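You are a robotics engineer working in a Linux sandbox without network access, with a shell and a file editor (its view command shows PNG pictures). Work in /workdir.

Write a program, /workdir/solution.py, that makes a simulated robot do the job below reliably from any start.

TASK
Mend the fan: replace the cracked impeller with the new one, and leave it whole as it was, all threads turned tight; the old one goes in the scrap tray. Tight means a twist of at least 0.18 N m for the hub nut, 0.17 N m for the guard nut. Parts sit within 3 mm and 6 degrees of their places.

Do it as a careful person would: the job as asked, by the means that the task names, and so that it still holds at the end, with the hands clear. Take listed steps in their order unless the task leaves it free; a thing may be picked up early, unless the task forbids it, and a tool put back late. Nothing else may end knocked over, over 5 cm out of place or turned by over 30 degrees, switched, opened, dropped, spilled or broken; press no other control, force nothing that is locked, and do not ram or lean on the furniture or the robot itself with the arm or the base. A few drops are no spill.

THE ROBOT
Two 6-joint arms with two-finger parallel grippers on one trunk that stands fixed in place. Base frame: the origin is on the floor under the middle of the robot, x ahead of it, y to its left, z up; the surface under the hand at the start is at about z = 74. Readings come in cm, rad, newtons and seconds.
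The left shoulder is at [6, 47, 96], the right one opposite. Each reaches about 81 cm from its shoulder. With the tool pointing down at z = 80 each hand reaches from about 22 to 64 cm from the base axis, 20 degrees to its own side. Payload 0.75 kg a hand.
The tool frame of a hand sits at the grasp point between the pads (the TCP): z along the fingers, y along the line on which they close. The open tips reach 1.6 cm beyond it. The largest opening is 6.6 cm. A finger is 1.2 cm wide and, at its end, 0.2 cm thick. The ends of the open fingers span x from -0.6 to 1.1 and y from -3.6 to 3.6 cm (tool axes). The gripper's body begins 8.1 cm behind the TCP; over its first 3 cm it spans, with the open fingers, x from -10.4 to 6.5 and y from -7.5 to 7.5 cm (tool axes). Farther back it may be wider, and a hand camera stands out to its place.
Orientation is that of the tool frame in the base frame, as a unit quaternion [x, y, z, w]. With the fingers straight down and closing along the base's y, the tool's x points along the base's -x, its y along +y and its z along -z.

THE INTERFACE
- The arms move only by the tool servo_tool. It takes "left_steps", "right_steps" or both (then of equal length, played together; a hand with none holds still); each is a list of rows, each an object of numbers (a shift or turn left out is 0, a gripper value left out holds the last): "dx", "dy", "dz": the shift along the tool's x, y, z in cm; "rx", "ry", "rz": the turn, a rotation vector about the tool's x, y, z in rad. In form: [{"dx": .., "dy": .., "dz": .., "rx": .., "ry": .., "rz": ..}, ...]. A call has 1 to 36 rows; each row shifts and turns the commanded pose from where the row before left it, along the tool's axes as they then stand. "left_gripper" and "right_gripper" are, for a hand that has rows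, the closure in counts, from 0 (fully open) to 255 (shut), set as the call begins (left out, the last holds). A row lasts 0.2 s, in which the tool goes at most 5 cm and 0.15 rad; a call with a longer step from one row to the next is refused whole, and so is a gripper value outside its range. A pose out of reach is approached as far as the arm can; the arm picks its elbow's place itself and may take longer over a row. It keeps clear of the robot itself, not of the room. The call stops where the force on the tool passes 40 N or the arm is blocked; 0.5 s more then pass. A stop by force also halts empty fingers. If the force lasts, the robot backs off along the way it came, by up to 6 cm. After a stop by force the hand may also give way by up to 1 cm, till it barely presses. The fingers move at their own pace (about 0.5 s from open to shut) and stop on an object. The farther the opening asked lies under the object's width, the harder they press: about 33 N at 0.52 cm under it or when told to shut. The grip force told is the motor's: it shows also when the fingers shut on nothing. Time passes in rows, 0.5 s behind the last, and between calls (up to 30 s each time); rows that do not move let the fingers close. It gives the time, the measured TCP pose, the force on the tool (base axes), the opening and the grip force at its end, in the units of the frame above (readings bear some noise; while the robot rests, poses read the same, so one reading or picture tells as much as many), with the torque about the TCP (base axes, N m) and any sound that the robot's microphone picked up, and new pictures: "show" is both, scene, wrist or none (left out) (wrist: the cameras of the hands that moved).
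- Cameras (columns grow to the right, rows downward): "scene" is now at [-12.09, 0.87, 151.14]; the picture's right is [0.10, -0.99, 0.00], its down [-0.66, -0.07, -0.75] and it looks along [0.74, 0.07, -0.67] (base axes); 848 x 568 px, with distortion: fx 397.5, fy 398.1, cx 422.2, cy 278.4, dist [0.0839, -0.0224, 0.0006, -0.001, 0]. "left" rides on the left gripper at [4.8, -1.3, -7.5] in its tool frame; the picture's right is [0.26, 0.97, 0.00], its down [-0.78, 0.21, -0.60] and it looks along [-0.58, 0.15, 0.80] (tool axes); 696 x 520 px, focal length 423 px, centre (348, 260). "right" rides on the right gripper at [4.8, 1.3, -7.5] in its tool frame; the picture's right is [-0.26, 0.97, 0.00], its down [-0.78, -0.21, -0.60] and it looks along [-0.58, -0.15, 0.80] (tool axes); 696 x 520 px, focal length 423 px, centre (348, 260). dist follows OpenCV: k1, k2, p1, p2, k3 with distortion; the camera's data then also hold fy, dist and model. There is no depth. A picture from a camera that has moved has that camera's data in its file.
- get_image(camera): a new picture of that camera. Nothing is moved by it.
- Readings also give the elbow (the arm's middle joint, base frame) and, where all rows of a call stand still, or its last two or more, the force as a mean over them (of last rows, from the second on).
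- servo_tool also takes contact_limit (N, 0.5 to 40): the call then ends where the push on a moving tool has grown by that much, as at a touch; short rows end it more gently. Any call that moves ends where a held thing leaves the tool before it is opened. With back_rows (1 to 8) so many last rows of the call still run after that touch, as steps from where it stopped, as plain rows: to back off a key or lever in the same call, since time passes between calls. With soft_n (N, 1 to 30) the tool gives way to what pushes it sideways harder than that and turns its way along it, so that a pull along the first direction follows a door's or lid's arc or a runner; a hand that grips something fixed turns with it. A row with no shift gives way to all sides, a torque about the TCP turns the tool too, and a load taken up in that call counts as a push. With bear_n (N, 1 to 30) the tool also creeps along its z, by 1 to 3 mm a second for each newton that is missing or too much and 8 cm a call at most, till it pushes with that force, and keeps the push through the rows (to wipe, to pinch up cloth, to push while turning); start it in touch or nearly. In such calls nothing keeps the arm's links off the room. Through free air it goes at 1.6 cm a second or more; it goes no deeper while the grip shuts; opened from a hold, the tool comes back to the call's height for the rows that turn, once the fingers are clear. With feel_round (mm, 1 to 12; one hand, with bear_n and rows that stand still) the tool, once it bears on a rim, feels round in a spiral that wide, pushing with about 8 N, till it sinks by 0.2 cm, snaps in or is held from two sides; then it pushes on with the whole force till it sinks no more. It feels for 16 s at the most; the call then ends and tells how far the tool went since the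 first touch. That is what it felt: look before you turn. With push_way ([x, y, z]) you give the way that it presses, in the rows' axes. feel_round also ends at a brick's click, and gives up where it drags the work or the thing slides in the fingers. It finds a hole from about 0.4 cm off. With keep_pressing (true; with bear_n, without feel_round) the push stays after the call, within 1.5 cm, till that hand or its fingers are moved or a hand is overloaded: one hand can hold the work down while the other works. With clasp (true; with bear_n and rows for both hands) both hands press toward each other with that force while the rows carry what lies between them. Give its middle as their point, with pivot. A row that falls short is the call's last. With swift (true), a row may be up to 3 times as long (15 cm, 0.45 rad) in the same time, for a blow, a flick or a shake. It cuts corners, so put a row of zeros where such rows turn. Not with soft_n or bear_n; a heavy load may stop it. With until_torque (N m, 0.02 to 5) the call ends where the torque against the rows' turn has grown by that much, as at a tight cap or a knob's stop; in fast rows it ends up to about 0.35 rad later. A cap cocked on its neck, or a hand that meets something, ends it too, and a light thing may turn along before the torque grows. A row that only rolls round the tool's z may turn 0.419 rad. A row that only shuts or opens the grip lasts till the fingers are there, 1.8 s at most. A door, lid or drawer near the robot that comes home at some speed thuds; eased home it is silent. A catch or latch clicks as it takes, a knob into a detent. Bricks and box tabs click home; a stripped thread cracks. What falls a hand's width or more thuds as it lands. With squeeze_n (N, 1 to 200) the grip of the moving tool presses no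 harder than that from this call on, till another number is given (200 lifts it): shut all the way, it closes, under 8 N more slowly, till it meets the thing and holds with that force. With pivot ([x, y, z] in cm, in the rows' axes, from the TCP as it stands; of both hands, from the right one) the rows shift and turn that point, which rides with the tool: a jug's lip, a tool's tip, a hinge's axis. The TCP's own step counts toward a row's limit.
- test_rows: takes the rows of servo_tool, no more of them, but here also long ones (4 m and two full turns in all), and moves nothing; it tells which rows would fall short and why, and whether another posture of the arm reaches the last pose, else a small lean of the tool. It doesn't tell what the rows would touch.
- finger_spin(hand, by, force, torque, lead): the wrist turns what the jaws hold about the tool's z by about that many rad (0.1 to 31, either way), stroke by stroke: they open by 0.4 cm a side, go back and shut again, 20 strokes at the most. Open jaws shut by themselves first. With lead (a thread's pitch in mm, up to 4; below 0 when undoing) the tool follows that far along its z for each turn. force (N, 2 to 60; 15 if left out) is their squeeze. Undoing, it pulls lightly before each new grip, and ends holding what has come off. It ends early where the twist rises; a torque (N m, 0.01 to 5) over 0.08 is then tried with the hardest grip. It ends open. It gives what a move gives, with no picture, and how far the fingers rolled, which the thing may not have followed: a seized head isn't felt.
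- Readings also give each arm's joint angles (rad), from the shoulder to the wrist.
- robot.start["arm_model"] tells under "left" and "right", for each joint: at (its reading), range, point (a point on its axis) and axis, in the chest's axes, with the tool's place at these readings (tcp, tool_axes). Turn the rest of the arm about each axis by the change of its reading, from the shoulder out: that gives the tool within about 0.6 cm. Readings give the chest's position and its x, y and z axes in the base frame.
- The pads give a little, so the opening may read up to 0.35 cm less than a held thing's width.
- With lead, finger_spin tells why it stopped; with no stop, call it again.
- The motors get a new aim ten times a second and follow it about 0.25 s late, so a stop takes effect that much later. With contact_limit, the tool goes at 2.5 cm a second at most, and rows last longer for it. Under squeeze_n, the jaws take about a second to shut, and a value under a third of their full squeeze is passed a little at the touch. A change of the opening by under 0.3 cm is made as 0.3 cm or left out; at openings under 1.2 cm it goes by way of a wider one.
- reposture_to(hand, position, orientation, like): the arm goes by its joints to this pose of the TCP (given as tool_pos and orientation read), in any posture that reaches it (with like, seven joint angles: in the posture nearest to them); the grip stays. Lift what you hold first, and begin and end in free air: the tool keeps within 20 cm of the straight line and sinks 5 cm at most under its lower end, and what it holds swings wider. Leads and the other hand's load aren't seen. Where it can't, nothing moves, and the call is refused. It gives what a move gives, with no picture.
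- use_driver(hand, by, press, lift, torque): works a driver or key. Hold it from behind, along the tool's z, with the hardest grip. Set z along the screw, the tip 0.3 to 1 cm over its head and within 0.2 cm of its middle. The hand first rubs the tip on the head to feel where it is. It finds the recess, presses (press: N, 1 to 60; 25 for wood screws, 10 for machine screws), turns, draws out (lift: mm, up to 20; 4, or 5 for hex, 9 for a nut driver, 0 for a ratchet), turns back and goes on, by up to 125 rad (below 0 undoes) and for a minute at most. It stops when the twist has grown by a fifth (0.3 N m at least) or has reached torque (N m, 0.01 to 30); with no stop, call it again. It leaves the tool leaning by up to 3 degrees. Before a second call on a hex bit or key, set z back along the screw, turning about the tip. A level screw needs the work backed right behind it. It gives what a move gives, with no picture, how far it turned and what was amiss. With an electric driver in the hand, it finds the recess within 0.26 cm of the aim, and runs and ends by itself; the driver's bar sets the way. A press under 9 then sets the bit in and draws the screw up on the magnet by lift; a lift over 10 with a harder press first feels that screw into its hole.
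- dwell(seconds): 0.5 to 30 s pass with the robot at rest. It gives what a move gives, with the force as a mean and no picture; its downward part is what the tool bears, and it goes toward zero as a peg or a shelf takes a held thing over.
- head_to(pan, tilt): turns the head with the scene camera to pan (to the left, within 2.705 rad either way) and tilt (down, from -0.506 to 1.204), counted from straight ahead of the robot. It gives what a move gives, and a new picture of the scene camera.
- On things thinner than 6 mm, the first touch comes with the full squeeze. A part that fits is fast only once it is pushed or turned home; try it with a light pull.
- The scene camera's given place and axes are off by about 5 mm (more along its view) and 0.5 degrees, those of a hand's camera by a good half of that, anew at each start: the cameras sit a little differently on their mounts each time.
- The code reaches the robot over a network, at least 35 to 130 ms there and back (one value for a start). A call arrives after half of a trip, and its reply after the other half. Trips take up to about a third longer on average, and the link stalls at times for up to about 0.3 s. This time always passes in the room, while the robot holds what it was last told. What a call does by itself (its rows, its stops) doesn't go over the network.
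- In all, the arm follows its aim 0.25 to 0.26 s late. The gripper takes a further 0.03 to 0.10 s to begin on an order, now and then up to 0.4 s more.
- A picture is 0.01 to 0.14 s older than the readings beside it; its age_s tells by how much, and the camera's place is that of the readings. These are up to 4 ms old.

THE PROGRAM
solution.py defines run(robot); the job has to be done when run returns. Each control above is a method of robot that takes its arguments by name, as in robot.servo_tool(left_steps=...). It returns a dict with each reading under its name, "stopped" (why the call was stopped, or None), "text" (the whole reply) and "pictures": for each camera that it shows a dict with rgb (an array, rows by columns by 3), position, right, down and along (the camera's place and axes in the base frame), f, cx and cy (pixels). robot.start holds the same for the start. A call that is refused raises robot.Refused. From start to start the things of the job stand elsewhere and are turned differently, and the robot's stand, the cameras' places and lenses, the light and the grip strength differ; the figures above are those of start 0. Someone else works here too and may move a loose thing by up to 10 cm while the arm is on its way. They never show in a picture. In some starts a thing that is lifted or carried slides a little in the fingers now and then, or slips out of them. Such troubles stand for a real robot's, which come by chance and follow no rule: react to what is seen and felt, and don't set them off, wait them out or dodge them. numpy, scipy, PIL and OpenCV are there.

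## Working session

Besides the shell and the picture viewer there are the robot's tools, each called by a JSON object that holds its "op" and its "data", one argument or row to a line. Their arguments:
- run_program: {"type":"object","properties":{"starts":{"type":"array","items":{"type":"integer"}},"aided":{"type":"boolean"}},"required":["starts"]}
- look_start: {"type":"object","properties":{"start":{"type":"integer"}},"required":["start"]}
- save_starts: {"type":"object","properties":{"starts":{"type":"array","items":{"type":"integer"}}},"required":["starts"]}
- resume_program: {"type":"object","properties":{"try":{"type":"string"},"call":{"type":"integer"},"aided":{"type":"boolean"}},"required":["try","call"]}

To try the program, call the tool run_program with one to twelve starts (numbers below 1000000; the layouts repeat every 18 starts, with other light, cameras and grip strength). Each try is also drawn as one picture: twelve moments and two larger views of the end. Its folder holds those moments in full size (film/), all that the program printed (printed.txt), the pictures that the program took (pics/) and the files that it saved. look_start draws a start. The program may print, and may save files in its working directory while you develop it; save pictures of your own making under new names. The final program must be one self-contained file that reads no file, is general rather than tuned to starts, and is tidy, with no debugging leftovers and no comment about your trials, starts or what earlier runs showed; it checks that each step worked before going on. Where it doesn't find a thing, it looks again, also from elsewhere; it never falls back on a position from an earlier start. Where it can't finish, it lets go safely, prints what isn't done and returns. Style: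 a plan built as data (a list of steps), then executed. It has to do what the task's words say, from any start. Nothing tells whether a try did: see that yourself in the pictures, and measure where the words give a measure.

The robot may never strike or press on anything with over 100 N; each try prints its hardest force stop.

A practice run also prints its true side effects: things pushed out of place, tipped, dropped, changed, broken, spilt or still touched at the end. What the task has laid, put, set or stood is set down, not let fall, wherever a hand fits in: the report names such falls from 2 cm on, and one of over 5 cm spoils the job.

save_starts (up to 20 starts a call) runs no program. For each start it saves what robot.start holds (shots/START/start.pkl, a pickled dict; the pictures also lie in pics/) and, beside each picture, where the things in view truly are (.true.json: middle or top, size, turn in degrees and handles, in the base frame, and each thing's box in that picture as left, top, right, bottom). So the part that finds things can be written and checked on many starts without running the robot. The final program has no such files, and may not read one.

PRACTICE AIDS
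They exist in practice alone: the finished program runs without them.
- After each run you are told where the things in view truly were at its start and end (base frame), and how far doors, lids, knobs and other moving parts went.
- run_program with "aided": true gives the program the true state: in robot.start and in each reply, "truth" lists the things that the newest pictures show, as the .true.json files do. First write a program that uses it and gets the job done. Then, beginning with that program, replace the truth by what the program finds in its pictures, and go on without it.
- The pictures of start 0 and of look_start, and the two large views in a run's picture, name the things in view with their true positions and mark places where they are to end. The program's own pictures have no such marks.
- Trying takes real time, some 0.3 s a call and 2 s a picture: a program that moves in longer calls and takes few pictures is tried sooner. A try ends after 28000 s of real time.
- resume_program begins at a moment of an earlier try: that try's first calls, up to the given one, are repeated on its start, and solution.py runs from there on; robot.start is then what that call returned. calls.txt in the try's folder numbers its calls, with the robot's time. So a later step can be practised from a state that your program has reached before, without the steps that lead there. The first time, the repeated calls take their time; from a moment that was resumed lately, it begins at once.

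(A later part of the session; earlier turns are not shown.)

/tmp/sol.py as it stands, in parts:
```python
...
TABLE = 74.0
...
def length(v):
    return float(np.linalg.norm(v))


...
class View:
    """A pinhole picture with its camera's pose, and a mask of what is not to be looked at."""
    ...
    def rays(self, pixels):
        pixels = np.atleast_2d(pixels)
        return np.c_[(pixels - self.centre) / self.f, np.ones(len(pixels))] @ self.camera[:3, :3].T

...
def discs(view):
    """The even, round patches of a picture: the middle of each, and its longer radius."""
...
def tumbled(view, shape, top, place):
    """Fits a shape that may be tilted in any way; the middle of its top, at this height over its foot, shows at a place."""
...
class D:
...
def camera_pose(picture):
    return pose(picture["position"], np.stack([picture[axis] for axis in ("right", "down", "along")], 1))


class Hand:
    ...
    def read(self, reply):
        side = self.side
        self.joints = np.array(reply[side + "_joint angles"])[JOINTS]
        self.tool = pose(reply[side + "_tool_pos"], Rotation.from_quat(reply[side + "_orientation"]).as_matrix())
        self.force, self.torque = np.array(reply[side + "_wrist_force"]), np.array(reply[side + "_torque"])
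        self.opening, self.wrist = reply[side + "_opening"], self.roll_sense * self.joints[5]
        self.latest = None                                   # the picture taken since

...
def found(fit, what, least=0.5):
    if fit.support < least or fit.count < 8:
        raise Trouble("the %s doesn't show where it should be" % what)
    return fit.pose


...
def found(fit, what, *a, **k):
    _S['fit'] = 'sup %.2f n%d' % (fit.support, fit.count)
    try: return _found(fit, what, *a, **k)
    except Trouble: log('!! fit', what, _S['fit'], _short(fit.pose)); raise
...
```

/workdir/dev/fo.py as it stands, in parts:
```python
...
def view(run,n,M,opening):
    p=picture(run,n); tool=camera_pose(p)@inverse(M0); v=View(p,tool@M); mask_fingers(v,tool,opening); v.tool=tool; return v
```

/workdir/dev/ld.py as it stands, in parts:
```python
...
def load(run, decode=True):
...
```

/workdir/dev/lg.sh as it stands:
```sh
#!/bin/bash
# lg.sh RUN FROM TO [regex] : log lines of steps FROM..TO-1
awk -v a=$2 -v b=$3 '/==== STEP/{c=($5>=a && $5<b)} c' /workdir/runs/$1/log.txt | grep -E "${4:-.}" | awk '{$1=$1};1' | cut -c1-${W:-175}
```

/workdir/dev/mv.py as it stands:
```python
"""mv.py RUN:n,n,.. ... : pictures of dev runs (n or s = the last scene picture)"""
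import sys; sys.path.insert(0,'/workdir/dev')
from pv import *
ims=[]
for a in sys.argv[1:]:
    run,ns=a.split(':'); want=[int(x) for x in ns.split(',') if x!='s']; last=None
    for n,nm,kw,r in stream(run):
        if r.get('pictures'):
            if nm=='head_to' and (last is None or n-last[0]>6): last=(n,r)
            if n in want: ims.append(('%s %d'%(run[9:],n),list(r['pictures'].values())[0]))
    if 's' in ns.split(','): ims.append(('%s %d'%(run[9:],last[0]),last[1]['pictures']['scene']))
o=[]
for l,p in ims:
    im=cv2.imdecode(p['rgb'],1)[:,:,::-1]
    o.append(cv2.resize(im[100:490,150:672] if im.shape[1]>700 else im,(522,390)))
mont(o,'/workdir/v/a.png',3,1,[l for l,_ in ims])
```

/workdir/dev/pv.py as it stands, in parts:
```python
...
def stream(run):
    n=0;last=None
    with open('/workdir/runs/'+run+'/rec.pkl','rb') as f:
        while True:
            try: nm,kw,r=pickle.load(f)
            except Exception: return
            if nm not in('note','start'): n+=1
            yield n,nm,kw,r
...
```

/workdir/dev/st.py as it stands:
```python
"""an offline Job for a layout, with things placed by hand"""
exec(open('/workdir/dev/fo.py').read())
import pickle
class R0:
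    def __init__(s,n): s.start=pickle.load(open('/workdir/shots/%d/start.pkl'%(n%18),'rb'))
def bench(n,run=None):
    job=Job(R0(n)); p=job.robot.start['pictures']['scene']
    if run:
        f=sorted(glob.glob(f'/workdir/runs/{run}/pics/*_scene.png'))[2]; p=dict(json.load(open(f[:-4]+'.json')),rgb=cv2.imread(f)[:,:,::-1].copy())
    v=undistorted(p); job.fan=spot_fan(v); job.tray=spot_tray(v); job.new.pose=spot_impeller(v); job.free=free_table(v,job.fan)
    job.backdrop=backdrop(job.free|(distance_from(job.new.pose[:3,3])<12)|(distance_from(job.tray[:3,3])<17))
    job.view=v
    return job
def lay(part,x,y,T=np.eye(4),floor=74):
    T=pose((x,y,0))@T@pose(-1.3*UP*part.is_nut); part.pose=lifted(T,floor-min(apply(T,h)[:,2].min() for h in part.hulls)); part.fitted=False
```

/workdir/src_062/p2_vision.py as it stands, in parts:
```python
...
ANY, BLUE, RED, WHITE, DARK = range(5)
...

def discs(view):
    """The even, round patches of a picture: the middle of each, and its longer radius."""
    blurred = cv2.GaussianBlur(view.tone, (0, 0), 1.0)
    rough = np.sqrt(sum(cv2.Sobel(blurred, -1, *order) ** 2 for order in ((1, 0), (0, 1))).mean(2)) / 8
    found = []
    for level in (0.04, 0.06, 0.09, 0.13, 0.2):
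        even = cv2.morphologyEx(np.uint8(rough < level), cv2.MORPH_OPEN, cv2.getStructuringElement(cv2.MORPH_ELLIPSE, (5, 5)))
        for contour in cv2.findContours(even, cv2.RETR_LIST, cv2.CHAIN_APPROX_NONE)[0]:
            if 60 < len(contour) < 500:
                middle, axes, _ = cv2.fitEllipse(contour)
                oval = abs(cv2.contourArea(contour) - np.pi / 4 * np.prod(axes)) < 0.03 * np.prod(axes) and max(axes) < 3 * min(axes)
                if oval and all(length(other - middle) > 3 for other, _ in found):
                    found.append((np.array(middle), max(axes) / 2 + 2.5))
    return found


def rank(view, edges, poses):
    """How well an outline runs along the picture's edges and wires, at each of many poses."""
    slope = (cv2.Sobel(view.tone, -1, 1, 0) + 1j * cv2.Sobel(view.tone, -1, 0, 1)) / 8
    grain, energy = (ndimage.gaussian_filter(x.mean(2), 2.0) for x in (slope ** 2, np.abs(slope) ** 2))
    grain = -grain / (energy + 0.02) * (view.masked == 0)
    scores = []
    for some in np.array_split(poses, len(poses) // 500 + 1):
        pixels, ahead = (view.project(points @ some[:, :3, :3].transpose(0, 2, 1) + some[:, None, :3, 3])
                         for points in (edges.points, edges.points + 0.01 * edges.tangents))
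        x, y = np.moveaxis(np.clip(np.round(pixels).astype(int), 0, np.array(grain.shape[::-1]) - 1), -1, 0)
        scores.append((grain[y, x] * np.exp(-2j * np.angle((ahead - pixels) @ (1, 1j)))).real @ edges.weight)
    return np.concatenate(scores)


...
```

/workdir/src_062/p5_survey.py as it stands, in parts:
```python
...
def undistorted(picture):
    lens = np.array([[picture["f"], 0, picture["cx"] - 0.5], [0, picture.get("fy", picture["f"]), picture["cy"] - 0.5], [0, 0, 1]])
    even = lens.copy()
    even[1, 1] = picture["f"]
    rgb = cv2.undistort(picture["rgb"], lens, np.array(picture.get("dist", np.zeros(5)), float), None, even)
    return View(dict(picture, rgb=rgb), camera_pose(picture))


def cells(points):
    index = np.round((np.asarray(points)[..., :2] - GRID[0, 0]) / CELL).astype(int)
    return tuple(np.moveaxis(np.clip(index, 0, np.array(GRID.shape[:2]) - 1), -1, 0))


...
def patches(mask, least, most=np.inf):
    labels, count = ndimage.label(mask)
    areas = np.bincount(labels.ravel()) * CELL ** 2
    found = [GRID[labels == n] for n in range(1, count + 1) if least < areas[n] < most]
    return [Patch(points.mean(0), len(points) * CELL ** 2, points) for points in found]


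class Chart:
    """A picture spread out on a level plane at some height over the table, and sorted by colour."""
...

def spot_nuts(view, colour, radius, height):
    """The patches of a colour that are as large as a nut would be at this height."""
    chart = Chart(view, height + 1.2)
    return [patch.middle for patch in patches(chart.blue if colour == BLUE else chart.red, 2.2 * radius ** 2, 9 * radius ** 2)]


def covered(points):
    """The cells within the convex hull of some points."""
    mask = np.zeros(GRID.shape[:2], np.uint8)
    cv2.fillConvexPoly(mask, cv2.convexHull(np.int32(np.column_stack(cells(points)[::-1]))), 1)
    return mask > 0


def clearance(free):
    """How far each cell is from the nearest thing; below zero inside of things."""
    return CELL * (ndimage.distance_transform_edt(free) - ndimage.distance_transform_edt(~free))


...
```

View /workdir/v/a.png

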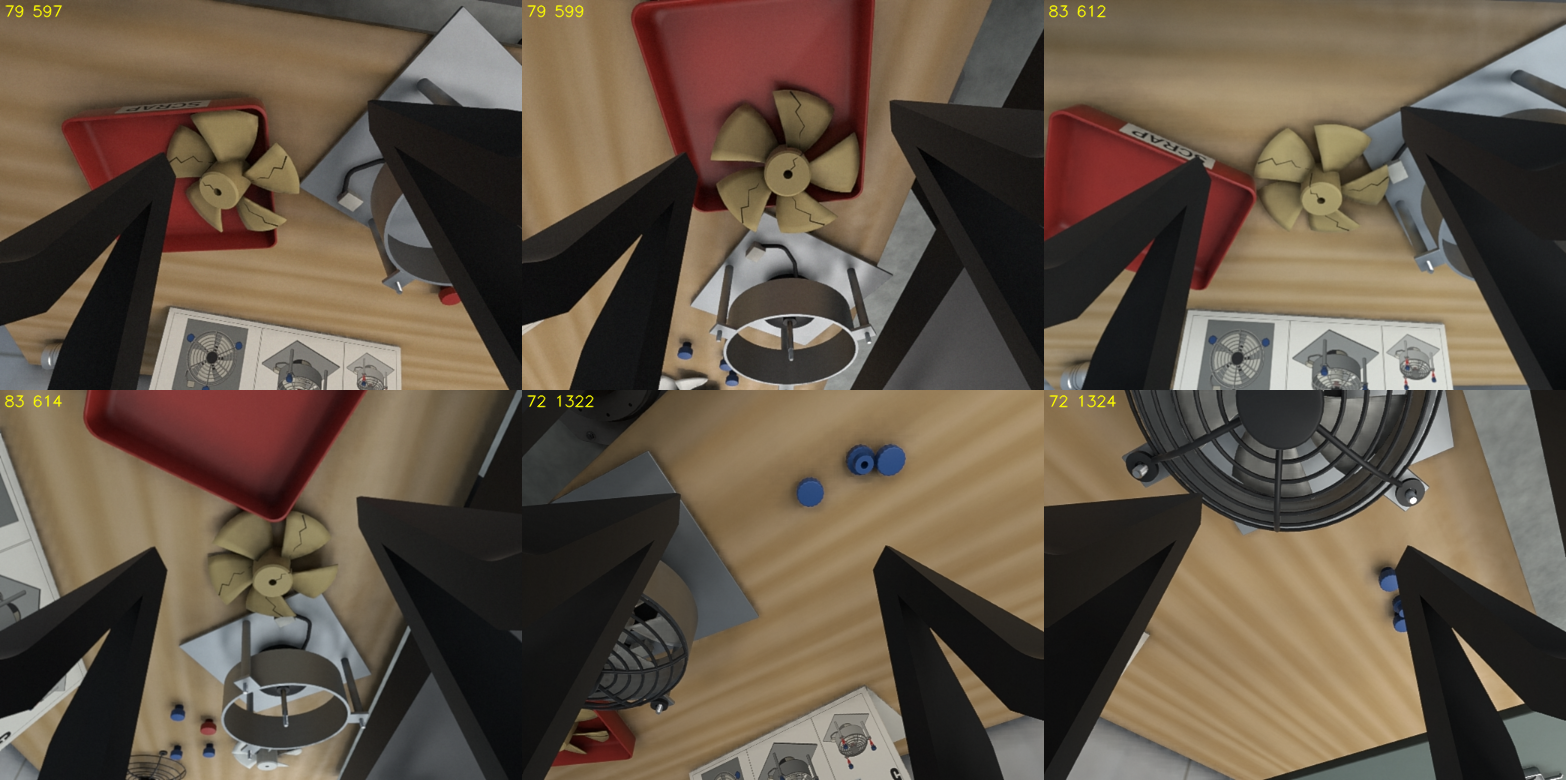

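```bash
cd /workdir && cat > /tmp/t7.py <<'EOF'
exec(open('/workdir/dev/st.py').read())
from pv import stream
import time
V=[]
for run,ns in (('062_start79',(597,599,601)),('062_start83',(612,614,616)),('062_start72',(1322,1324,1326))):
    for n,nm,kw,r in stream(run):
        if n in ns and r.get('pictures'):
            p=list(r['pictures'].values())[0]; p=dict(p,rgb=cv2.imdecode(p['rgb'],1)); V.append((run,n,p,r.get('truth')))
        if n>max(ns): break
pickle.dump(V,open('/tmp/V7.pkl','wb')); print([(a,b) for a,b,_,_ in V])
EOF
python3 /tmp/t7.py; sed -n 1,60p src/p2_vision.py
```

```text
[('062_start79', 597), ('062_start79', 599), ('062_start79', 601), ('062_start83', 612), ('062_start83', 614), ('062_start83', 616), ('062_start72', 1322), ('062_start72', 1324), ('062_start72', 1326)]
# ---------------------------------------------------------------- fitting outlines to pictures

# Points along an outline: place, tangent, outward direction, the radius of a wire (0 for an edge),
# what tells the inside from the outside, and a weight.
Outline = namedtuple("Outline", "points tangents outward radius kind weight")
ANY, BLUE, RED, WHITE, DARK = range(5)


def outline(points, tangents, outward=None, radius=0.0, kind=ANY, weight=1.0):
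    ones = np.ones(len(points))
    outward = np.zeros(3) if outward is None else outward
    return Outline(points, tangents * ones[:, None], outward * ones[:, None], radius * ones,
                   (kind * ones).astype(int), weight * ones)


def joined(parts):
    return Outline(*(np.concatenate(field) for field in zip(*parts)))


def only(edges, keep):
    return Outline(*(field[keep] for field in edges))


def placed(T, edges):
    R = T[:3, :3]
    return edges._replace(points=apply(T, edges.points), tangents=edges.tangents @ R.T, outward=edges.outward @ R.T)


def circle(r, z, count=40, **how):
    a = (np.arange(count) + 0.5) * 2 * np.pi / count
    out = np.c_[np.cos(a), np.sin(a), 0 * a]
    return outline(r * out + z * UP, np.cross(UP, out), out, **how)


def line(a, b, count, **how):
    a, b = np.array(a, float), np.array(b, float)
    return outline(a + (b - a) * ((np.arange(count) + 0.5) / count)[:, None], (b - a) / length(b - a), **how)


def drum(eye, r, bottom, top, count=40, **how):
    """The silhouette of an upright cylinder's two rims, seen from above."""
    rim = circle(r, top, count, **how)
    rim.points[rim.outward @ eye > r, 2] = bottom
    return rim


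def behind(eye, points, r, bottom, top, centre=(0, 0)):
    """Which points an upright cylinder hides from the eye."""
    hidden = np.zeros(len(points), bool)
    for z in np.linspace(bottom, top, 7):
        along = (z - points[:, 2]) / (eye[2] - points[:, 2])
        crossing = points + (eye - points) * along[:, None]
        hidden |= (along > 1e-3) & (np.linalg.norm(crossing[:, :2] - centre, axis=1) < r)
    return hidden


class View:
    """A pinhole picture with its camera's pose, and a mask of what is not to be looked at."""

    def __init__(self, picture, camera):
```

```bash
cd /workdir && sed -n 60,198p src/p2_vision.py
```

```text
    def __init__(self, picture, camera):
        self.camera, self.f, self.rgb = camera, picture["f"], picture["rgb"]
        self.centre = np.array([picture["cx"], picture["cy"]]) - 0.5
        tone = cv2.GaussianBlur(np.sqrt(self.rgb.astype(np.float32) + 4), (0, 0), 0.8)
        r, g, b = cv2.split(tone)
        total = r + g + b
        self.tone = tone
        self.insides = cv2.merge([30 * (b - r) / total, 45 * (r - g) / total, 0.5 * b + 15 * (b - r) / total, -total / 3])
        self.masked = np.zeros(tone.shape[:2], np.uint8)
        self.masked[:4] = self.masked[-4:] = self.masked[:, :4] = self.masked[:, -4:] = 1

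    def local(self, points):
        return (points - self.camera[:3, 3]) @ self.camera[:3, :3]

    def project(self, points):
        d = self.local(points)
        return self.centre + self.f * d[..., :2] / np.maximum(d[..., 2:], 0.5)

    def rays(self, pixels):
        pixels = np.atleast_2d(pixels)
        return np.c_[(pixels - self.centre) / self.f, np.ones(len(pixels))] @ self.camera[:3, :3].T

    def on_plane(self, pixels, z):
        rays = self.rays(pixels)
        return self.camera[:3, 3] + rays * ((z - self.camera[2, 3]) / rays[:, 2:])

    def mask(self, pixels, margin=6):
        hull = cv2.convexHull(np.round(pixels).astype(np.int32))
        cv2.fillConvexPoly(self.masked, hull, 1)
        cv2.polylines(self.masked, [hull], True, 1, 2 * margin)

    def sees(self, points):
        x, y = np.clip(np.round(self.project(points)).astype(int), 0, np.array(self.masked.shape[::-1]) - 1).T
        return (self.masked[y, x] == 0) & (self.local(points)[:, 2] > 2)

    def trace(self, shape, T, clip=True):
        """The outline of a shape at pose T, with its pixels, their outward normals and the wires' half widths."""
        edges = placed(T, shape(apply(inverse(T), self.camera[:3, 3])))
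        edges = only(edges, self.sees(edges.points) if clip else self.local(edges.points)[:, 2] > 2)
        pixels = self.project(edges.points)
        along = self.project(edges.points + 0.01 * edges.tangents) - pixels
        normals = along[:, ::-1] * [1, -1] / (np.linalg.norm(along, axis=1)[:, None] + 1e-9)
        normals[((self.project(edges.points + 0.01 * edges.outward) - pixels) * normals).sum(1) < 0] *= -1
        return edges, pixels, normals, edges.radius * self.f / self.local(edges.points)[:, 2]

    def profiles(self, shape, T, reach):
        """How much the picture looks like the outline at each offset across it, from 0 to 1."""
        edges, pixels, normals, half = self.trace(shape, T)
        if not len(pixels):
            return edges, normals, np.zeros(3), np.zeros((0, 3))
        pad = 2 * int(half.max()) + 4
        steps = np.arange(-2 * reach - pad, 2 * reach + pad + 1) / 2
        beside = (normals[:, ::-1] * [1, -1])[:, None, None] * np.array([-1.5, 0, 1.5])[:, None]
        grid = (pixels[:, None, None] + normals[:, None, None] * steps[:, None, None] + beside).astype(np.float32)
        grid = grid.reshape(len(pixels), -1, 2)

        def slope(image):
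            values = cv2.remap(image, grid, None, cv2.INTER_LINEAR, borderMode=cv2.BORDER_REPLICATE)
            return np.gradient(values.reshape(len(pixels), len(steps), 3, -1).mean(2), axis=1)

        rows, index = np.arange(len(pixels))[:, None], np.arange(pad, len(steps) - pad)
        inward, width = -slope(self.insides)[rows[:, 0], :, np.maximum(edges.kind - 1, 0)], np.round(2 * half).astype(int)[:, None]
        wire = np.sqrt(np.maximum(inward[rows, index + width], 0) * np.maximum(-inward[rows, index - width], 0))
        strength = np.where(width > 0, wire, np.maximum(inward[rows, index], 0))
        strength = np.where(edges.kind[:, None] == ANY, np.linalg.norm(slope(self.tone)[rows, index], axis=2), strength)
        return edges, normals, steps[index], strength / (strength + 0.2)

    def match(self, shape, T, reach):
        """For each point of the outline: the offset to the picture's edge, its weight, and its slope by the pose."""
        edges, normals, steps, strength = self.profiles(shape, T, reach + 1)
        rows = np.arange(len(normals))
        index = (strength * np.exp(-0.25 * (steps / reach) ** 2))[:, 1:-1].argmax(1) + 1
        before, peak, after = (strength[rows, index + k] for k in (-1, 0, 1))
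        offset = steps[index] + 0.25 * np.clip((before - after) / np.minimum(before - 2 * peak + after, -1e-9), -2, 2)
        d = self.local(edges.points)
        pull = np.c_[normals, -(normals * d[:, :2]).sum(1) / d[:, 2]] * (self.f / d[:, 2:]) @ self.camera[:3, :3].T
        return offset, np.clip(2.5 * peak - 0.4, 0, 1), edges.weight, np.c_[pull, np.cross(edges.points - T[:3, 3], pull)]


Fit = namedtuple("Fit", "pose support count")


def best(fits):
    return max(fits, key=lambda fit: fit.support)


def fullest(fits):
    """The fit that explains most of a picture."""
    return max(fits, key=lambda fit: (fit.support - 0.2) * fit.count)


def refine(sights, T, spread, reaches=(8, 6, 4, 3, 2, 2), prior=None):
    """Pulls a pose onto the edges of (view, shape) pairs; spread is the doubt in its six parts (cm and rad, base axes)."""
    prior = T if prior is None else prior
    doubt = 1 / np.square(spread)
    for reach in reaches:
        offset, clear, weight, slope = (np.concatenate(x) for x in zip(*(v.match(s, T, reach) for v, s in sights)))
        step, known = np.zeros(6), difference(T, prior)
        for scale in (0.6 * reach, 0.4 * reach, 0.25 * reach, 0.25 * reach):
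            w = clear * weight / (1 + ((offset - slope @ step) / scale) ** 2) / max(1, reach / 3)
            step = np.linalg.solve(slope.T @ (slope * w[:, None]) + np.diag(doubt), slope.T @ (w * offset) - doubt * known)
        T = nudged(T, step)
    agree = clear * (np.abs(offset - slope @ step) < 1.2)
    return Fit(T, float((agree * weight).sum() / (weight.sum() + 1e-9)), len(offset))


def search(view, shape, guesses, reach, keep=3):
    """The best few of some guessed poses, each slid across the picture by up to reach pixels."""
    blur = 1.5
    slopes = [np.concatenate([cv2.Sobel(cv2.GaussianBlur(image, (0, 0), blur), -1, *order) / 8
                              for image in (view.tone.mean(2, keepdims=True).repeat(2, 2), view.insides)], axis=2)[..., 1:]
              for order in ((1, 0), (0, 1))]
    shifts = np.stack(np.meshgrid(*[np.arange(-reach, reach + 1, 3)] * 2), -1)
    limit = np.array(view.masked.shape[::-1]) - 1
    found = []
    for T in guesses:
        edges, pixels, normals, half = view.trace(shape, T, clip=False)
        near = np.all((pixels > -reach) & (pixels < limit + reach), axis=1)
        normals[(half > 0) & (np.arange(len(half)) % 2 > 0)] *= -1
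        pixels = pixels + normals * np.where(half > 0, np.maximum(half, blur), 0)[:, None]
        edges, pixels, normals = only(edges, near), pixels[near], normals[near]
        x, y = np.moveaxis(np.clip(np.round(pixels).astype(int) + shifts[:, :, None], 0, limit), -1, 0)
        slope = slopes[0][y, x, edges.kind] * normals[:, 0] + slopes[1][y, x, edges.kind] * normals[:, 1]
        strength = np.where(edges.kind == ANY, np.abs(slope), np.maximum(-slope, 0))
        score = ((strength / (strength + 0.15) - 0.2) * (view.masked[y, x] == 0)) @ edges.weight
        peaks = np.argwhere(score == ndimage.maximum_filter(score, 5))
        for i, j in sorted(peaks, key=lambda ij: -score[tuple(ij)])[:keep]:
            middle = edges.points.mean(0) if len(pixels) else T[:3, 3]
            there = view.on_plane(view.project(middle) + shifts[i, j], middle[2])[0]
            found.append((score[i, j], pose(there - middle) @ T))
    return [T for _, T in sorted(found, key=lambda f: -f[0])[:keep]]


def locate(view, shape, guess, spread, reach=30, turns=(0,), lifts=(0,)):
    """Finds a shape near a guessed pose: a coarse search, then the refinement that the edges bear out best."""
    guesses = [lifted(guess, dz) @ spin(a) for a in turns for dz in lifts]
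    return fullest(refine([(view, shape)], T, spread) for T in [guess] + search(view, shape, guesses, reach))
```

```bash
cd /workdir && cat > /tmp/t8.py <<'EOF'
exec(open('/workdir/dev/st.py').read())
import time
V=pickle.load(open('/tmp/V7.pkl','rb'))
def bores(view):
    """dark round spots"""
    grey=view.tone.mean(2); found=[]
    for share in (0.55,0.7):
        dark=np.uint8(grey<share*cv2.medianBlur(np.uint8(15*grey),31)/15)
        dark=cv2.morphologyEx(dark,cv2.MORPH_OPEN,np.ones((3,3)))
        for c in cv2.findContours(dark,cv2.RETR_LIST,cv2.CHAIN_APPROX_NONE)[0]:
            if 10<len(c)<80:
                middle,axes,_=cv2.fitEllipse(c)
                if abs(cv2.contourArea(c)-np.pi/4*np.prod(axes))<0.06*np.prod(axes) and max(axes)<1.8*min(axes) and all(length(o-middle)>3 for o,_ in found):
                    found.append((np.array(middle),max(axes)/2+.5))
    return found
def discs2(view,k):
    v=View.__new__(View); v.__dict__.update(view.__dict__); v.tone=cv2.morphologyEx(view.tone,cv2.MORPH_CLOSE,cv2.getStructuringElement(cv2.MORPH_ELLIPSE,(k,k))); return discs(v)
for run,n,p,tr in V[:6]:
    v=View(p,camera_pose(p))
    print(run,n)
    for nm,c,r in (('d',discs(v),D.knob_r),('c5',discs2(v,5),D.knob_r),('c7',discs2(v,7),D.knob_r),('b',bores(v),D.bore)):
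        tops=[(m,v.camera[:3,3]+v.rays(m)[0]*v.f*r/rad) for m,rad in c]; tops=[(m,t) for m,t in tops if -4<t[2]-TABLE<24]
        t=time.time(); fits=[tumbled(v,impeller,D.hub_top,t_) for m,t_ in tops]
        print('  ',nm,len(c),[(m.astype(int).tolist(),round(t_[2]),round(f.support,2),f.count) for (m,t_),f in zip(tops,fits)],round(time.time()-t,1))
EOF
python3 /tmp/t8.py
```

```text
062_start79 597
   d 0 [] 0.0
   c5 1 [([290, 254], 79, 0.89, 266)] 0.7
   c7 1 [([290, 254], 79, 0.89, 266)] 0.7
   b 3 [([282, 476], 93, 0.44, 212), ([290, 255], 72, 0.9, 266)] 1.3
062_start79 599
   d 2 [([217, 463], 86, 0.36, 211)] 0.6
   c5 2 [([353, 232], 81, 0.9, 269), ([217, 463], 86, 0.38, 209)] 1.3
   c7 2 [([354, 232], 80, 0.9, 269), ([217, 463], 86, 0.37, 209)] 1.3
   b 1 [([354, 232], 77, 0.9, 269)] 0.7
062_start79 601
   d 1 [] 0.0
   c5 3 [] 0.0
   c7 3 [] 0.0
   b 7 [] 0.0
062_start83 612
   d 0 [] 0.0
   c5 1 [([371, 265], 79, 0.88, 266)] 0.6
   c7 1 [([369, 265], 78, 0.88, 266)] 0.6
   b 2 [([257, 477], 94, 0.46, 206), ([369, 266], 74, 0.88, 266)] 1.3
062_start83 614
   d 3 [([234, 423], 85, 0.35, 264), ([236, 426], 83, 0.36, 264), ([99, 382], 81, 0.25, 244)] 2.0
   c5 4 [([362, 255], 76, 0.84, 267), ([235, 423], 85, 0.36, 264), ([99, 382], 79, 0.26, 244), ([236, 426], 83, 0.35, 264)] 2.5
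   c7 4 [([363, 255], 77, 0.84, 267), ([235, 423], 85, 0.35, 264), ([99, 382], 79, 0.26, 244), ([236, 426], 83, 0.37, 264)] 2.6
   b 2 [([235, 476], 82, 0.36, 263), ([363, 255], 74, 0.84, 267)] 1.3
062_start83 616
   d 3 [] 0.0
   c5 4 [] 0.0
   c7 4 [] 0.0
   b 7 [] 0.0
```

```bash
cd /workdir && python3 - <<'EOF'
import re
p='src/p2_vision.py'; s=open(p).read()
old=s[s.index('def discs(view):'):s.index('def rank(view')]
new='''def discs(view):
    """The even, round patches of a picture, also if a crack runs over them: the middle of each, and its longer radius."""
    brush, found = cv2.getStructuringElement(cv2.MORPH_ELLIPSE, (5, 5)), []
    for tone in (view.tone, cv2.morphologyEx(view.tone, cv2.MORPH_CLOSE, brush)):
        blurred = cv2.GaussianBlur(tone, (0, 0), 1.0)
        rough = np.sqrt(sum(cv2.Sobel(blurred, -1, *order) ** 2 for order in ((1, 0), (0, 1))).mean(2)) / 8
        evens = [cv2.morphologyEx(np.uint8(rough < level), cv2.MORPH_OPEN, brush) for level in (0.04, 0.06, 0.09, 0.13, 0.2)]
        for contour in chain(*(cv2.findContours(even, cv2.RETR_LIST, cv2.CHAIN_APPROX_NONE)[0] for even in evens)):
            if 60 < len(contour) < 500:
                middle, axes, _ = cv2.fitEllipse(contour)
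                oval = abs(cv2.contourArea(contour) - np.pi / 4 * np.prod(axes)) < 0.03 * np.prod(axes) and max(axes) < 3 * min(axes)
                if oval and all(length(other - middle) > 3 for other, _ in found):
                    found.append((np.array(middle), max(axes) / 2 + 2.5))
    return found


'''
open(p,'w').write(s.replace(old,new))
p='src/p5_survey.py'; s=open(p).read()
old=s[s.index('def spot_nuts('):s.index('def covered(')]
new='''def spot_nuts(view, colour, radius, height):
    """The patches of a colour that are as large as a nut would be at this height; guard nuts may lie against one another."""
    chart = Chart(view, height + 1.2)
    mask = ndimage.binary_fill_holes(chart.blue if colour == BLUE else chart.red)
    depth, places = clearance(mask), []
    for patch in patches(mask, 2.2 * radius ** 2, (20 if colour == BLUE else 9) * radius ** 2):
        cores = []
        for point in sorted(patch.points, key=lambda point: -depth[cells(point)]):
            if depth[cells(point)] > 0.7 * radius and all(length(point - core) > 1.65 * radius for core in cores):
                cores.append(point)
        places += cores if len(cores) > 1 else [patch.middle] if patch.area < 9 * radius ** 2 else []
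    return places


'''
open(p,'w').write(s.replace(old,new))
EOF
cat > /tmp/t9.py <<'EOF'
exec(open('/workdir/dev/st.py').read())
V=pickle.load(open('/tmp/V7.pkl','rb'))
for run,n,p,tr in V:
    v=View(p,camera_pose(p)) if 'dist' not in p else undistorted(p)
    print(run,n,len(discs(v)),[np.round(spot_nuts(v,BLUE,1.22,h),1).tolist() for h in (0,)],np.round(spot_nuts(v,RED,1.474,0),1).tolist(),[(t['name'][:12],np.round(t.get('middle',t.get('top'))[:2],1).tolist()) for t in tr or [] if 'nut' in t['name']] if n==1322 else '')
for s in range(18):
    job=bench(s); print(s,len(spot_nuts(job.view,BLUE,1.22,D.ring_z[2])),len(spot_nuts(job.view,BLUE,1.22,0)),len(spot_nuts(job.view,RED,1.474,0)),end='; ')
EOF
python3 /tmp/t9.py; grep -n "def hand_points" -B3 -A14 src/p2_vision.py; W=230 dev/lg.sh 062_start81 0 9999 'choose_grip|trouble|Trouble' | tail -32
```

```text
062_start79 597 1 [[]] [[39.8, -7.5], [56.9, 24.0]] 
062_start79 599 3 [[[43.0, 42.4], [51.9, 33.1]]] [] 
062_start79 601 4 [[[41.7, 36.9], [42.9, 30.7], [50.2, 27.3]]] [[30.7, -11.7], [54.9, 21.2]] 
062_start83 612 1 [[]] [[51.9, -28.7]] 
062_start83 614 4 [[[43.8, 37.8], [49.0, 24.8], [50.3, 39.1]]] [[43.9, 28.3]] 
062_start83 616 4 [[[46.9, 42.5], [51.5, 27.0], [54.0, 43.5], [83.1, 8.0]]] [[46.4, 32.2]] 
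062_start72 1322 4 [[[34.6, 30.2], [35.8, 37.8], [34.5, 35.5]]] [] []
062_start72 1324 0 [[[33.8, 30.5], [35.0, 36.6]]] [] 
062_start72 1326 2 [[[34.1, 30.2], [35.0, 35.3]]] [[31.4, -31.0]] 
0 3 4 0; 1 3 4 0; 2 3 3 0; 3 3 3 0; 4 3 4 0; 5 3 4 0; 6 3 3 0; 7 3 3 0; 8 3 4 0; 9 4 4 0; 10 3 3 0; 11 3 4 0; 12 4 5 0; 13 3 4 0; 14 3 3 0; 15 3 3 0; 16 3 3 0; 17 3 3 0; 293-BODY = np.array([*product(np.linspace(-10.4, 6.5, 7), np.linspace(-7.5, 7.5, 6), (-8.1, -11)), *product((-5, 0, 5), (-5, 0, 5), (-15, -20))])
294-
295-
296:def hand_points(opening):
297-    """Points on the outside of the fingers, the gripper's body and the wrist."""
298-    return np.r_[BODY, [corner + back * way for front, rear_tip, thickness, outer, rear in finger_edges(opening) for back in (0, 1, 2, 4, 6, 8)
299-                        for corner, way in ((front + thickness, outer), (rear_tip, rear))]]
443.3 #329 !! hover Trouble('DROP guard nut0')
463.2 #339 choose_grip L guard nut0
483.0 #346 !! settle Trouble('the left hand bears on something')
503.6 #357 choose_grip L guard nut0
523.2 #364 !! settle Trouble('the left hand bears on something')
543.8 #375 choose_grip L guard nut0
576.8 #387 !! settle Trouble('the left hand bears on something')
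601.6 #398 choose_grip L guard nut0
626.8 #406 !! settle Trouble('the left hand bears on something')
649.0 #416 choose_grip L guard nut0
674.0 #424 !! settle Trouble('the left hand bears on something')
697.5 #434 choose_grip L guard nut0
722.4 #442 !! settle Trouble('the left hand bears on something')
745.1 #452 choose_grip L guard nut0
768.6 #461 !! settle Trouble('the left hand bears on something')
```

```bash
cd /workdir && W=260 dev/lg.sh 062_start81 339 365 '.' | head -50; cat dev/wrap.py | head -70
```

```text
# ---- development only: logging, checkpoints, resuming
import pickle, os, sys, time, traceback, functools
np.set_printoptions(precision=2, suppress=True, linewidth=250)
_S = dict(robot=None, job=None, depth=0, t=0.0, base=0, f=None)
def log(*a):
    _S['f'].write('%7.1f #%d %s%s\n' % (_S['t'], _S['base'] + _S['robot'].n, '  ' * _S['depth'], ' '.join(str(x) for x in a))); _S['f'].flush()
def _short(x):
    if isinstance(x, Part): return x.name + (str(_S['job'].nuts.index(x)) if x in _S['job'].nuts else '')
    if isinstance(x, Hand): return x.side[0].upper()
    if isinstance(x, Job): return ''
    if isinstance(x, np.ndarray): return '%s@%.0f' % (x[:3, 3], np.degrees(heading(x))) if x.shape == (4, 4) else str(x) if x.size < 8 else 'arr'
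    if isinstance(x, (float, np.floating)): return '%.2f' % x
    if isinstance(x, (tuple, list)): return '(' + ','.join(_short(y) for y in x[:6]) + ')'
    if isinstance(x, (View, np.bool_, bool)) or callable(x): return str(x) if not isinstance(x, View) and not callable(x) else '.'
    return str(x)
def traced(cls, name, after=None, enter=True):
    fn = getattr(cls, name, None)
    if fn is None: return
    @functools.wraps(fn)
    def wrapped(*a, **k):
        head = name + ' ' + ' '.join(_short(x) for x in a) + ' ' + ' '.join('%s=%s' % (n, _short(x)) for n, x in k.items())
        if enter: log(head)
        _S['depth'] += 1
        try: r = fn(*a, **k)
        except Exception as e:
            if not getattr(e, 'logged', 0): log('!!', name, repr(e), '' if isinstance(e, Trouble) else traceback.format_exc()[-900:])
            e.logged = 1; raise
        finally: _S['depth'] -= 1
        if after: log('=' if enter else head + ' =', after(r, *a))
        return r
    setattr(cls, name, wrapped)
def _truth(name, T):
    tr = _S['robot'].truth or []
    c = [t for t in tr if t['name'].endswith(name) and 'centre' in t]
    return min(c, key=lambda t: length(np.array(t['centre'][:2]) - T[:2, 3])) if c and T is not None else None
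def _partinfo(part):
    job = _S['job']; t = _truth(part.name, part.pose); fr = _truth('fan frame', job.fan); s = _short(part.pose)
    if 'nut' in part.name:
        s += ' ang %.0f slack %.0f' % (np.degrees(part.angle), np.degrees(part.slack))
        if t and fr and part.fitted:
            s += ' angerr %.0f' % wrap(np.degrees(part.angle + heading(part.seat)) - (t['yaw'] - fr['yaw']), 360)
        elif t: s += ' headerr %.0f' % wrap(np.degrees(heading(part.pose)) - t['yaw'] - 90, 360)
    return s + (' true %s y%s t%s' % (t['centre'], t['yaw'], t['tilt']) if t else '')
def _faninfo():
    job = _S['job']; fr = _truth('fan frame', job.fan)
    return _short(job.fan) + ' tilt %.1f' % np.degrees(np.arccos(min(1, job.fan[2, 2]))) + (' true %s y%s t%s' % (fr['centre'][:2], fr['yaw'] + 90, fr['tilt']) if fr else '')
def _hs(h): return 'p %s F %s w %.2f' % (h.tool[:3, 3], h.force, h.opening)
_read = Hand.read
def _read2(self, reply):
    _read(self, reply); _S['t'] = reply['time_s']; extra = reply.get('text', '').split('head pan')[-1].split('\n', 1)[1:]
    if _S['job'] and (reply.get('stopped') or extra): log('REPLY', reply.get('stopped'), extra, _hs(self))
Hand.read = _read2
_look = Hand.look
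def _look2(self):
    v = _look(self); f = sys._getframe(1); names = []
    while f and len(names) < 3:
        if f.f_code.co_name not in ('wrapped', 'look_past_load'): names.append(f.f_code.co_name)
        f = f.f_back
    self.robot.note('pic', '/'.join(names[::-1]), v.camera, self.tool, self.opening); return v
Hand.look = _look2
_found = found
def found(fit, what, *a, **k):
    _S['fit'] = 'sup %.2f n%d' % (fit.support, fit.count)
    try: return _found(fit, what, *a, **k)
    except Trouble: log('!! fit', what, _S['fit'], _short(fit.pose)); raise
for _n in dir(Job):
    if _n.startswith('_') or _n in ('carry_out', 'attempt', 'fan_shape', 'grasp', 'grip_height', 'check_grip', 'views', 'travel', 'rest', 'loose', 'relief', 'usual_grip', 'coming_hold', 'look_round', 'place_in_tray', 'grips') or not callable(getattr(Job, _n)): continue
    if _n == 'sight_fan': traced(Job, _n, lambda r, j, *a: _S['fit'] + ' ' + _faninfo(), False)
```

```bash
cd /workdir && awk '{n=substr($2,2)+0; if(n>=336&&n<=365)print}' runs/062_start81/log.txt | cut -c1-230 | head -44; python3 dev/mv.py 062_start81:343,345,363
```

```text
  456.9 #336           travel L [25.69 25.12 84.05]@129 93.49 6.60  = p [25.92 24.61 84.99] F [-0.1  0.3  0.4] w 6.60
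  456.9 #337           suspects  . guard nut0  = ([31.35 22.28 74.  ]@0,[29.82  6.23 81.8 ]@0)
  463.2 #338           travel L [37.28 24.18 84.05]@9 93.49 6.60  = p [37.12 23.83 85.13] F [-0.8  1.2  2. ] w 6.60
  463.2 #339           suspects  . guard nut0  = ([30.91 22.17 74.  ]@0)
  463.2 #339         = [29.67 22.88 74.52]@145 axis [ 0.72 -0.69 -0.01]
  463.2 #339         choose_grip  L guard nut0 
  463.2 #339         = [29.67 22.88 74.52]@145 ang 2267 slack 2267 headerr 16 true [31.4, 23.0, 75.2] y39.0 t93 axis [ 0.72 -0.69 -0.01] hold (array([ 0.84, -0.49,  0.23]), array([-0.18, -0.5 , -0.84]))
  463.2 #339       = [29.67 22.88 74.52]@145 ang 2267 slack 2267 headerr 16 true [31.4, 23.0, 75.2] y39.0 t93 axis [ 0.72 -0.69 -0.01] hold (array([ 0.84, -0.49,  0.23]), array([-0.18, -0.5 , -0.84]))
  470.4 #340       travel L [32.16 25.29 80.49]@143 93.49 4.00  = p [32.52 24.85 81.48] F [-0.4 -0.4  1.1] w 4.00
  470.4 #341       sight  L guard nut0 75 (0) (-1,0,1) (1,1,1,0.05,0.05,0.10)  = sup 0.96 n75 [31.22 23.14 75.48]@146 ang 2267 slack 2267 headerr 17 true [31.4, 23.0, 75.2] y39.0 t93 off [1.21 1.15 6.15]
  470.4 #341       pick  L guard nut0 -2.80 None 7.00 
  470.4 #341         centre  L guard nut0 3.75 0.20 -2.80 None 
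  476.6 #343           settle L [33.07 23.91 78.58]@145 0.20  = miss [ 0.11  0.02 -0.15] lag [-0.01  0.33 -0.69]
  476.6 #344           sight  L guard nut0  = sup 0.89 n74 [31.22 23.24 75.4 ]@171 ang 2267 slack 2267 headerr 42 true [31.4, 23.0, 75.2] y39.0 t93 off [1.65 0.25 3.43]
  476.6 #344         centre  L guard nut0 1.25 0.12 -2.80 None 
  483.0 #346             !! settle Trouble('the left hand bears on something') 
  483.0 #346 back_off  True 
  486.8 #349   find_fan  L 
  491.0 #350     travel L [ 32.84   9.   101.75]@125 93.49 3.20  = p [ 33.01   9.2  102.26] F [-1.   2.8 -0.8] w 3.23
  491.0 #351     sight_fan  L 72 turns=(-0.08,0,0.08) lifts=(-1,0,1) = sup 0.73 n377 [32.76  8.93 73.99]@31 tilt 2.9 true [34.0, 10.2] y31.0 t0
  491.0 #351 ==== STEP 8 take off guard nut 1
  491.0 #351 take_off_nut  0 
  491.0 #351   unscrew  guard nut0 
  491.0 #351   park  guard nut0 
  491.0 #351     take  L guard nut0 
  491.0 #351       hunt  L guard nut0 
  495.4 #352         travel L [19.41 32.57 97.01]@126 93.49 6.60  = p [19.38 31.76 97.85] F [ 0.  -1.4 -0.2] w 6.60
  495.4 #353         suspects  . guard nut0  = ([30.69 21.48 74.  ]@0)
  495.4 #353         inspect  L guard nut0 [30.69 21.48 74.  ]@0 
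  497.4 #354           travel L [25.33 25.52 84.05]@126 93.49 6.60  = p [25.41 24.68 84.93] F [-0.1  1.2  0.9] w 6.60
  497.4 #355           suspects  . guard nut0  = ([31.28 22.32 74.  ]@0)
  503.6 #356           travel L [36.87 24.11 84.05]@6 93.49 6.60  = p [37.08 23.52 85.23] F [ 0.6 -0.8  1.6] w 6.60
  503.6 #357           suspects  . guard nut0  = ([30.86 22.21 74.  ]@0)
  503.6 #357         = [29.2  22.83 73.91]@128 axis [ 0.71 -0.7  -0.01]
  503.6 #357         choose_grip  L guard nut0 
  503.6 #357         = [29.2  22.83 73.91]@128 ang 2267 slack 2267 headerr -1 true [31.4, 23.0, 75.2] y39.0 t93 axis [ 0.71 -0.7  -0.01] hold (array([ 0.84, -0.49,  0.23]), array([-0.18, -0.5 , -0.85]))
  503.6 #357       = [29.2  22.83 73.91]@128 ang 2267 slack 2267 headerr -1 true [31.4, 23.0, 75.2] y39.0 t93 axis [ 0.71 -0.7  -0.01] hold (array([ 0.84, -0.49,  0.23]), array([-0.18, -0.5 , -0.85]))
  510.8 #358       travel L [31.69 25.22 79.89]@142 93.49 4.00  = p [31.78 24.65 80.66] F [ 0.9 -0.3  0.8] w 4.00
  510.8 #359       sight  L guard nut0 75 (0) (-1,0,1) (1,1,1,0.05,0.05,0.10)  = sup 0.97 n75 [31.2  23.16 75.42]@123 ang 2267 slack 2267 headerr -6 true [31.4, 23.0, 75.2] y39.0 t93 off [0.59 1.33 5.28]
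  510.8 #359       pick  L guard nut0 -2.80 None 7.00 
  510.8 #359         centre  L guard nut0 3.75 0.20 -2.80 None 
  517.0 #361           settle L [33.03 23.94 78.53]@145 0.20  = miss [ 0.11 -0.03  0.06] lag [ 0.11  0.19 -0.66]
  517.0 #362           sight  L guard nut0  = sup 0.88 n74 [31.24 23.25 75.39]@104 ang 2267 slack 2267 headerr -25 true [31.4, 23.0, 75.2] y39.0 t93 off [1.54 0.11 3.24]
  517.0 #362         centre  L guard nut0 1.25 0.12 -2.80 None Traceback (most recent call last):
  File "/workdir/dev/mv.py", line 16, in <module>
    mont(o,'/workdir/v/a.png',3,1,[l for l,_ in ims])
    ~~~~^^^^^^^^^^^^^^^^^^^^^^^^^^^^^^^^^^^^^^^^^^^^^
  File "/workdir/dev/mont.py", line 10, in mont
    h=max(i.shape[0] for i in o); w=max(i.shape[1] for i in o)
ValueError: max() iterable argument is empty
```

View /workdir/v/a.png

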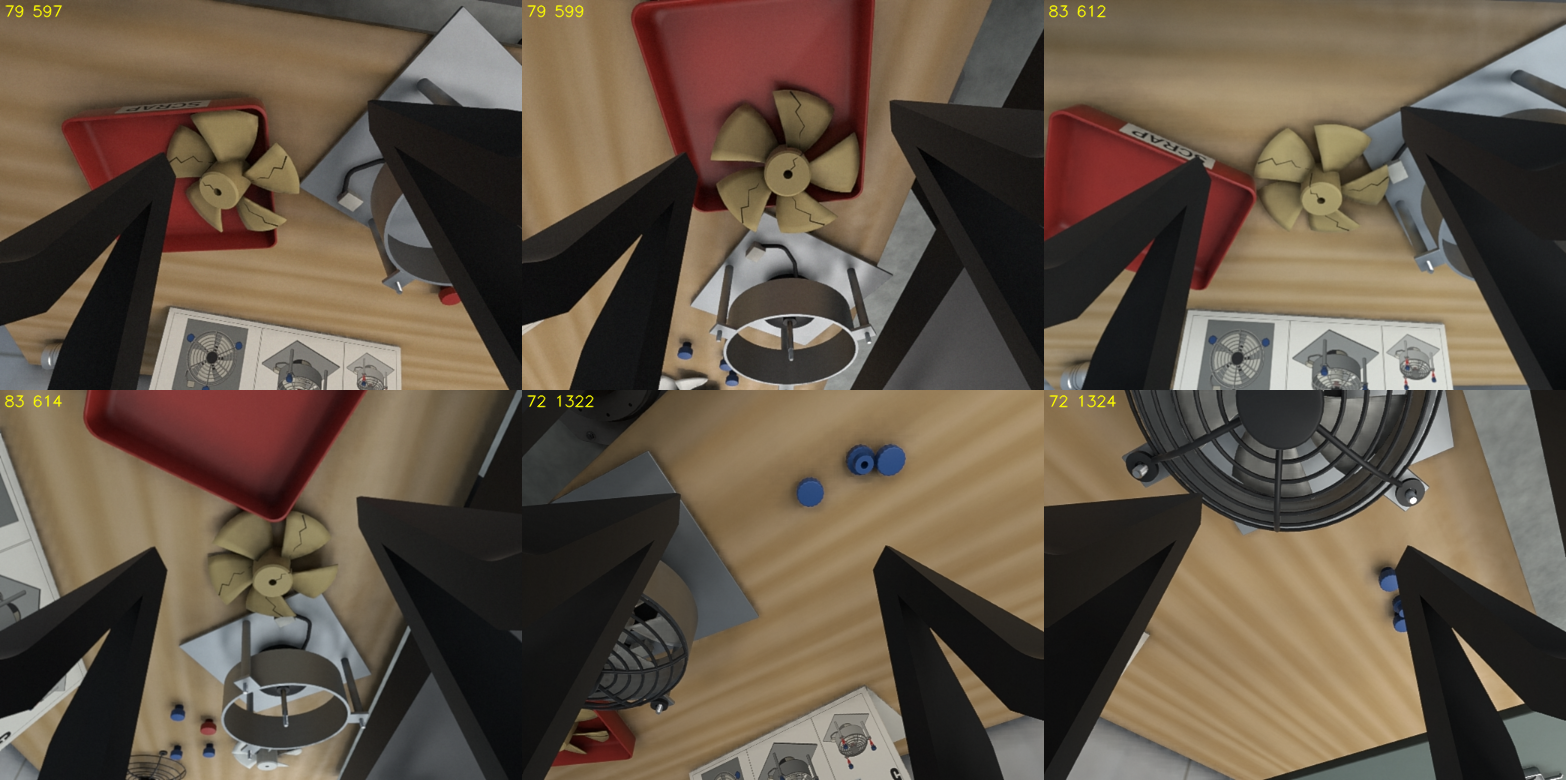

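```bash
cd /workdir && python3 dev/mv.py 062_start81:339,341,344 && grep -E "^ *[0-9.]+ #[0-9]+ +=.*hold" runs/062_start81/log.txt | awk 'NR%2' | sed 's/ang.*axis/axis/' | cut -c1-170
```

```text
  463.2 #339         = [29.67 22.88 74.52]@145 axis [ 0.72 -0.69 -0.01] hold (array([ 0.84, -0.49,  0.23]), array([-0.18, -0.5 , -0.84]))
  503.6 #357         = [29.2  22.83 73.91]@128 axis [ 0.71 -0.7  -0.01] hold (array([ 0.84, -0.49,  0.23]), array([-0.18, -0.5 , -0.85]))
  543.8 #375         = [30.01 23.02 75.21]@115 axis [ 0.68 -0.71 -0.19] hold (array([ 0.79, -0.45,  0.42]), array([-0.11, -0.46, -0.88]))
  601.6 #398         = [28.86 22.76 73.38]@127 axis [ 0.7  -0.72 -0.02] hold (array([ 0.84, -0.49,  0.23]), array([-0.2 , -0.49, -0.85]))
  649.0 #416         = [28.9  22.76 73.43]@126 axis [ 0.69 -0.72 -0.02] hold (array([ 0.84, -0.49,  0.23]), array([-0.2 , -0.49, -0.85]))
  697.5 #434         = [28.88 22.8  73.47]@139 axis [ 0.68 -0.74 -0.02] hold (array([ 0.84, -0.49,  0.23]), array([-0.22, -0.49, -0.85]))
  745.1 #452         = [29.05 22.81 73.71]@143 axis [ 0.69 -0.72 -0.01] hold (array([ 0.86, -0.5 ,  0.13]), array([-0.28, -0.43, -0.86]))
```

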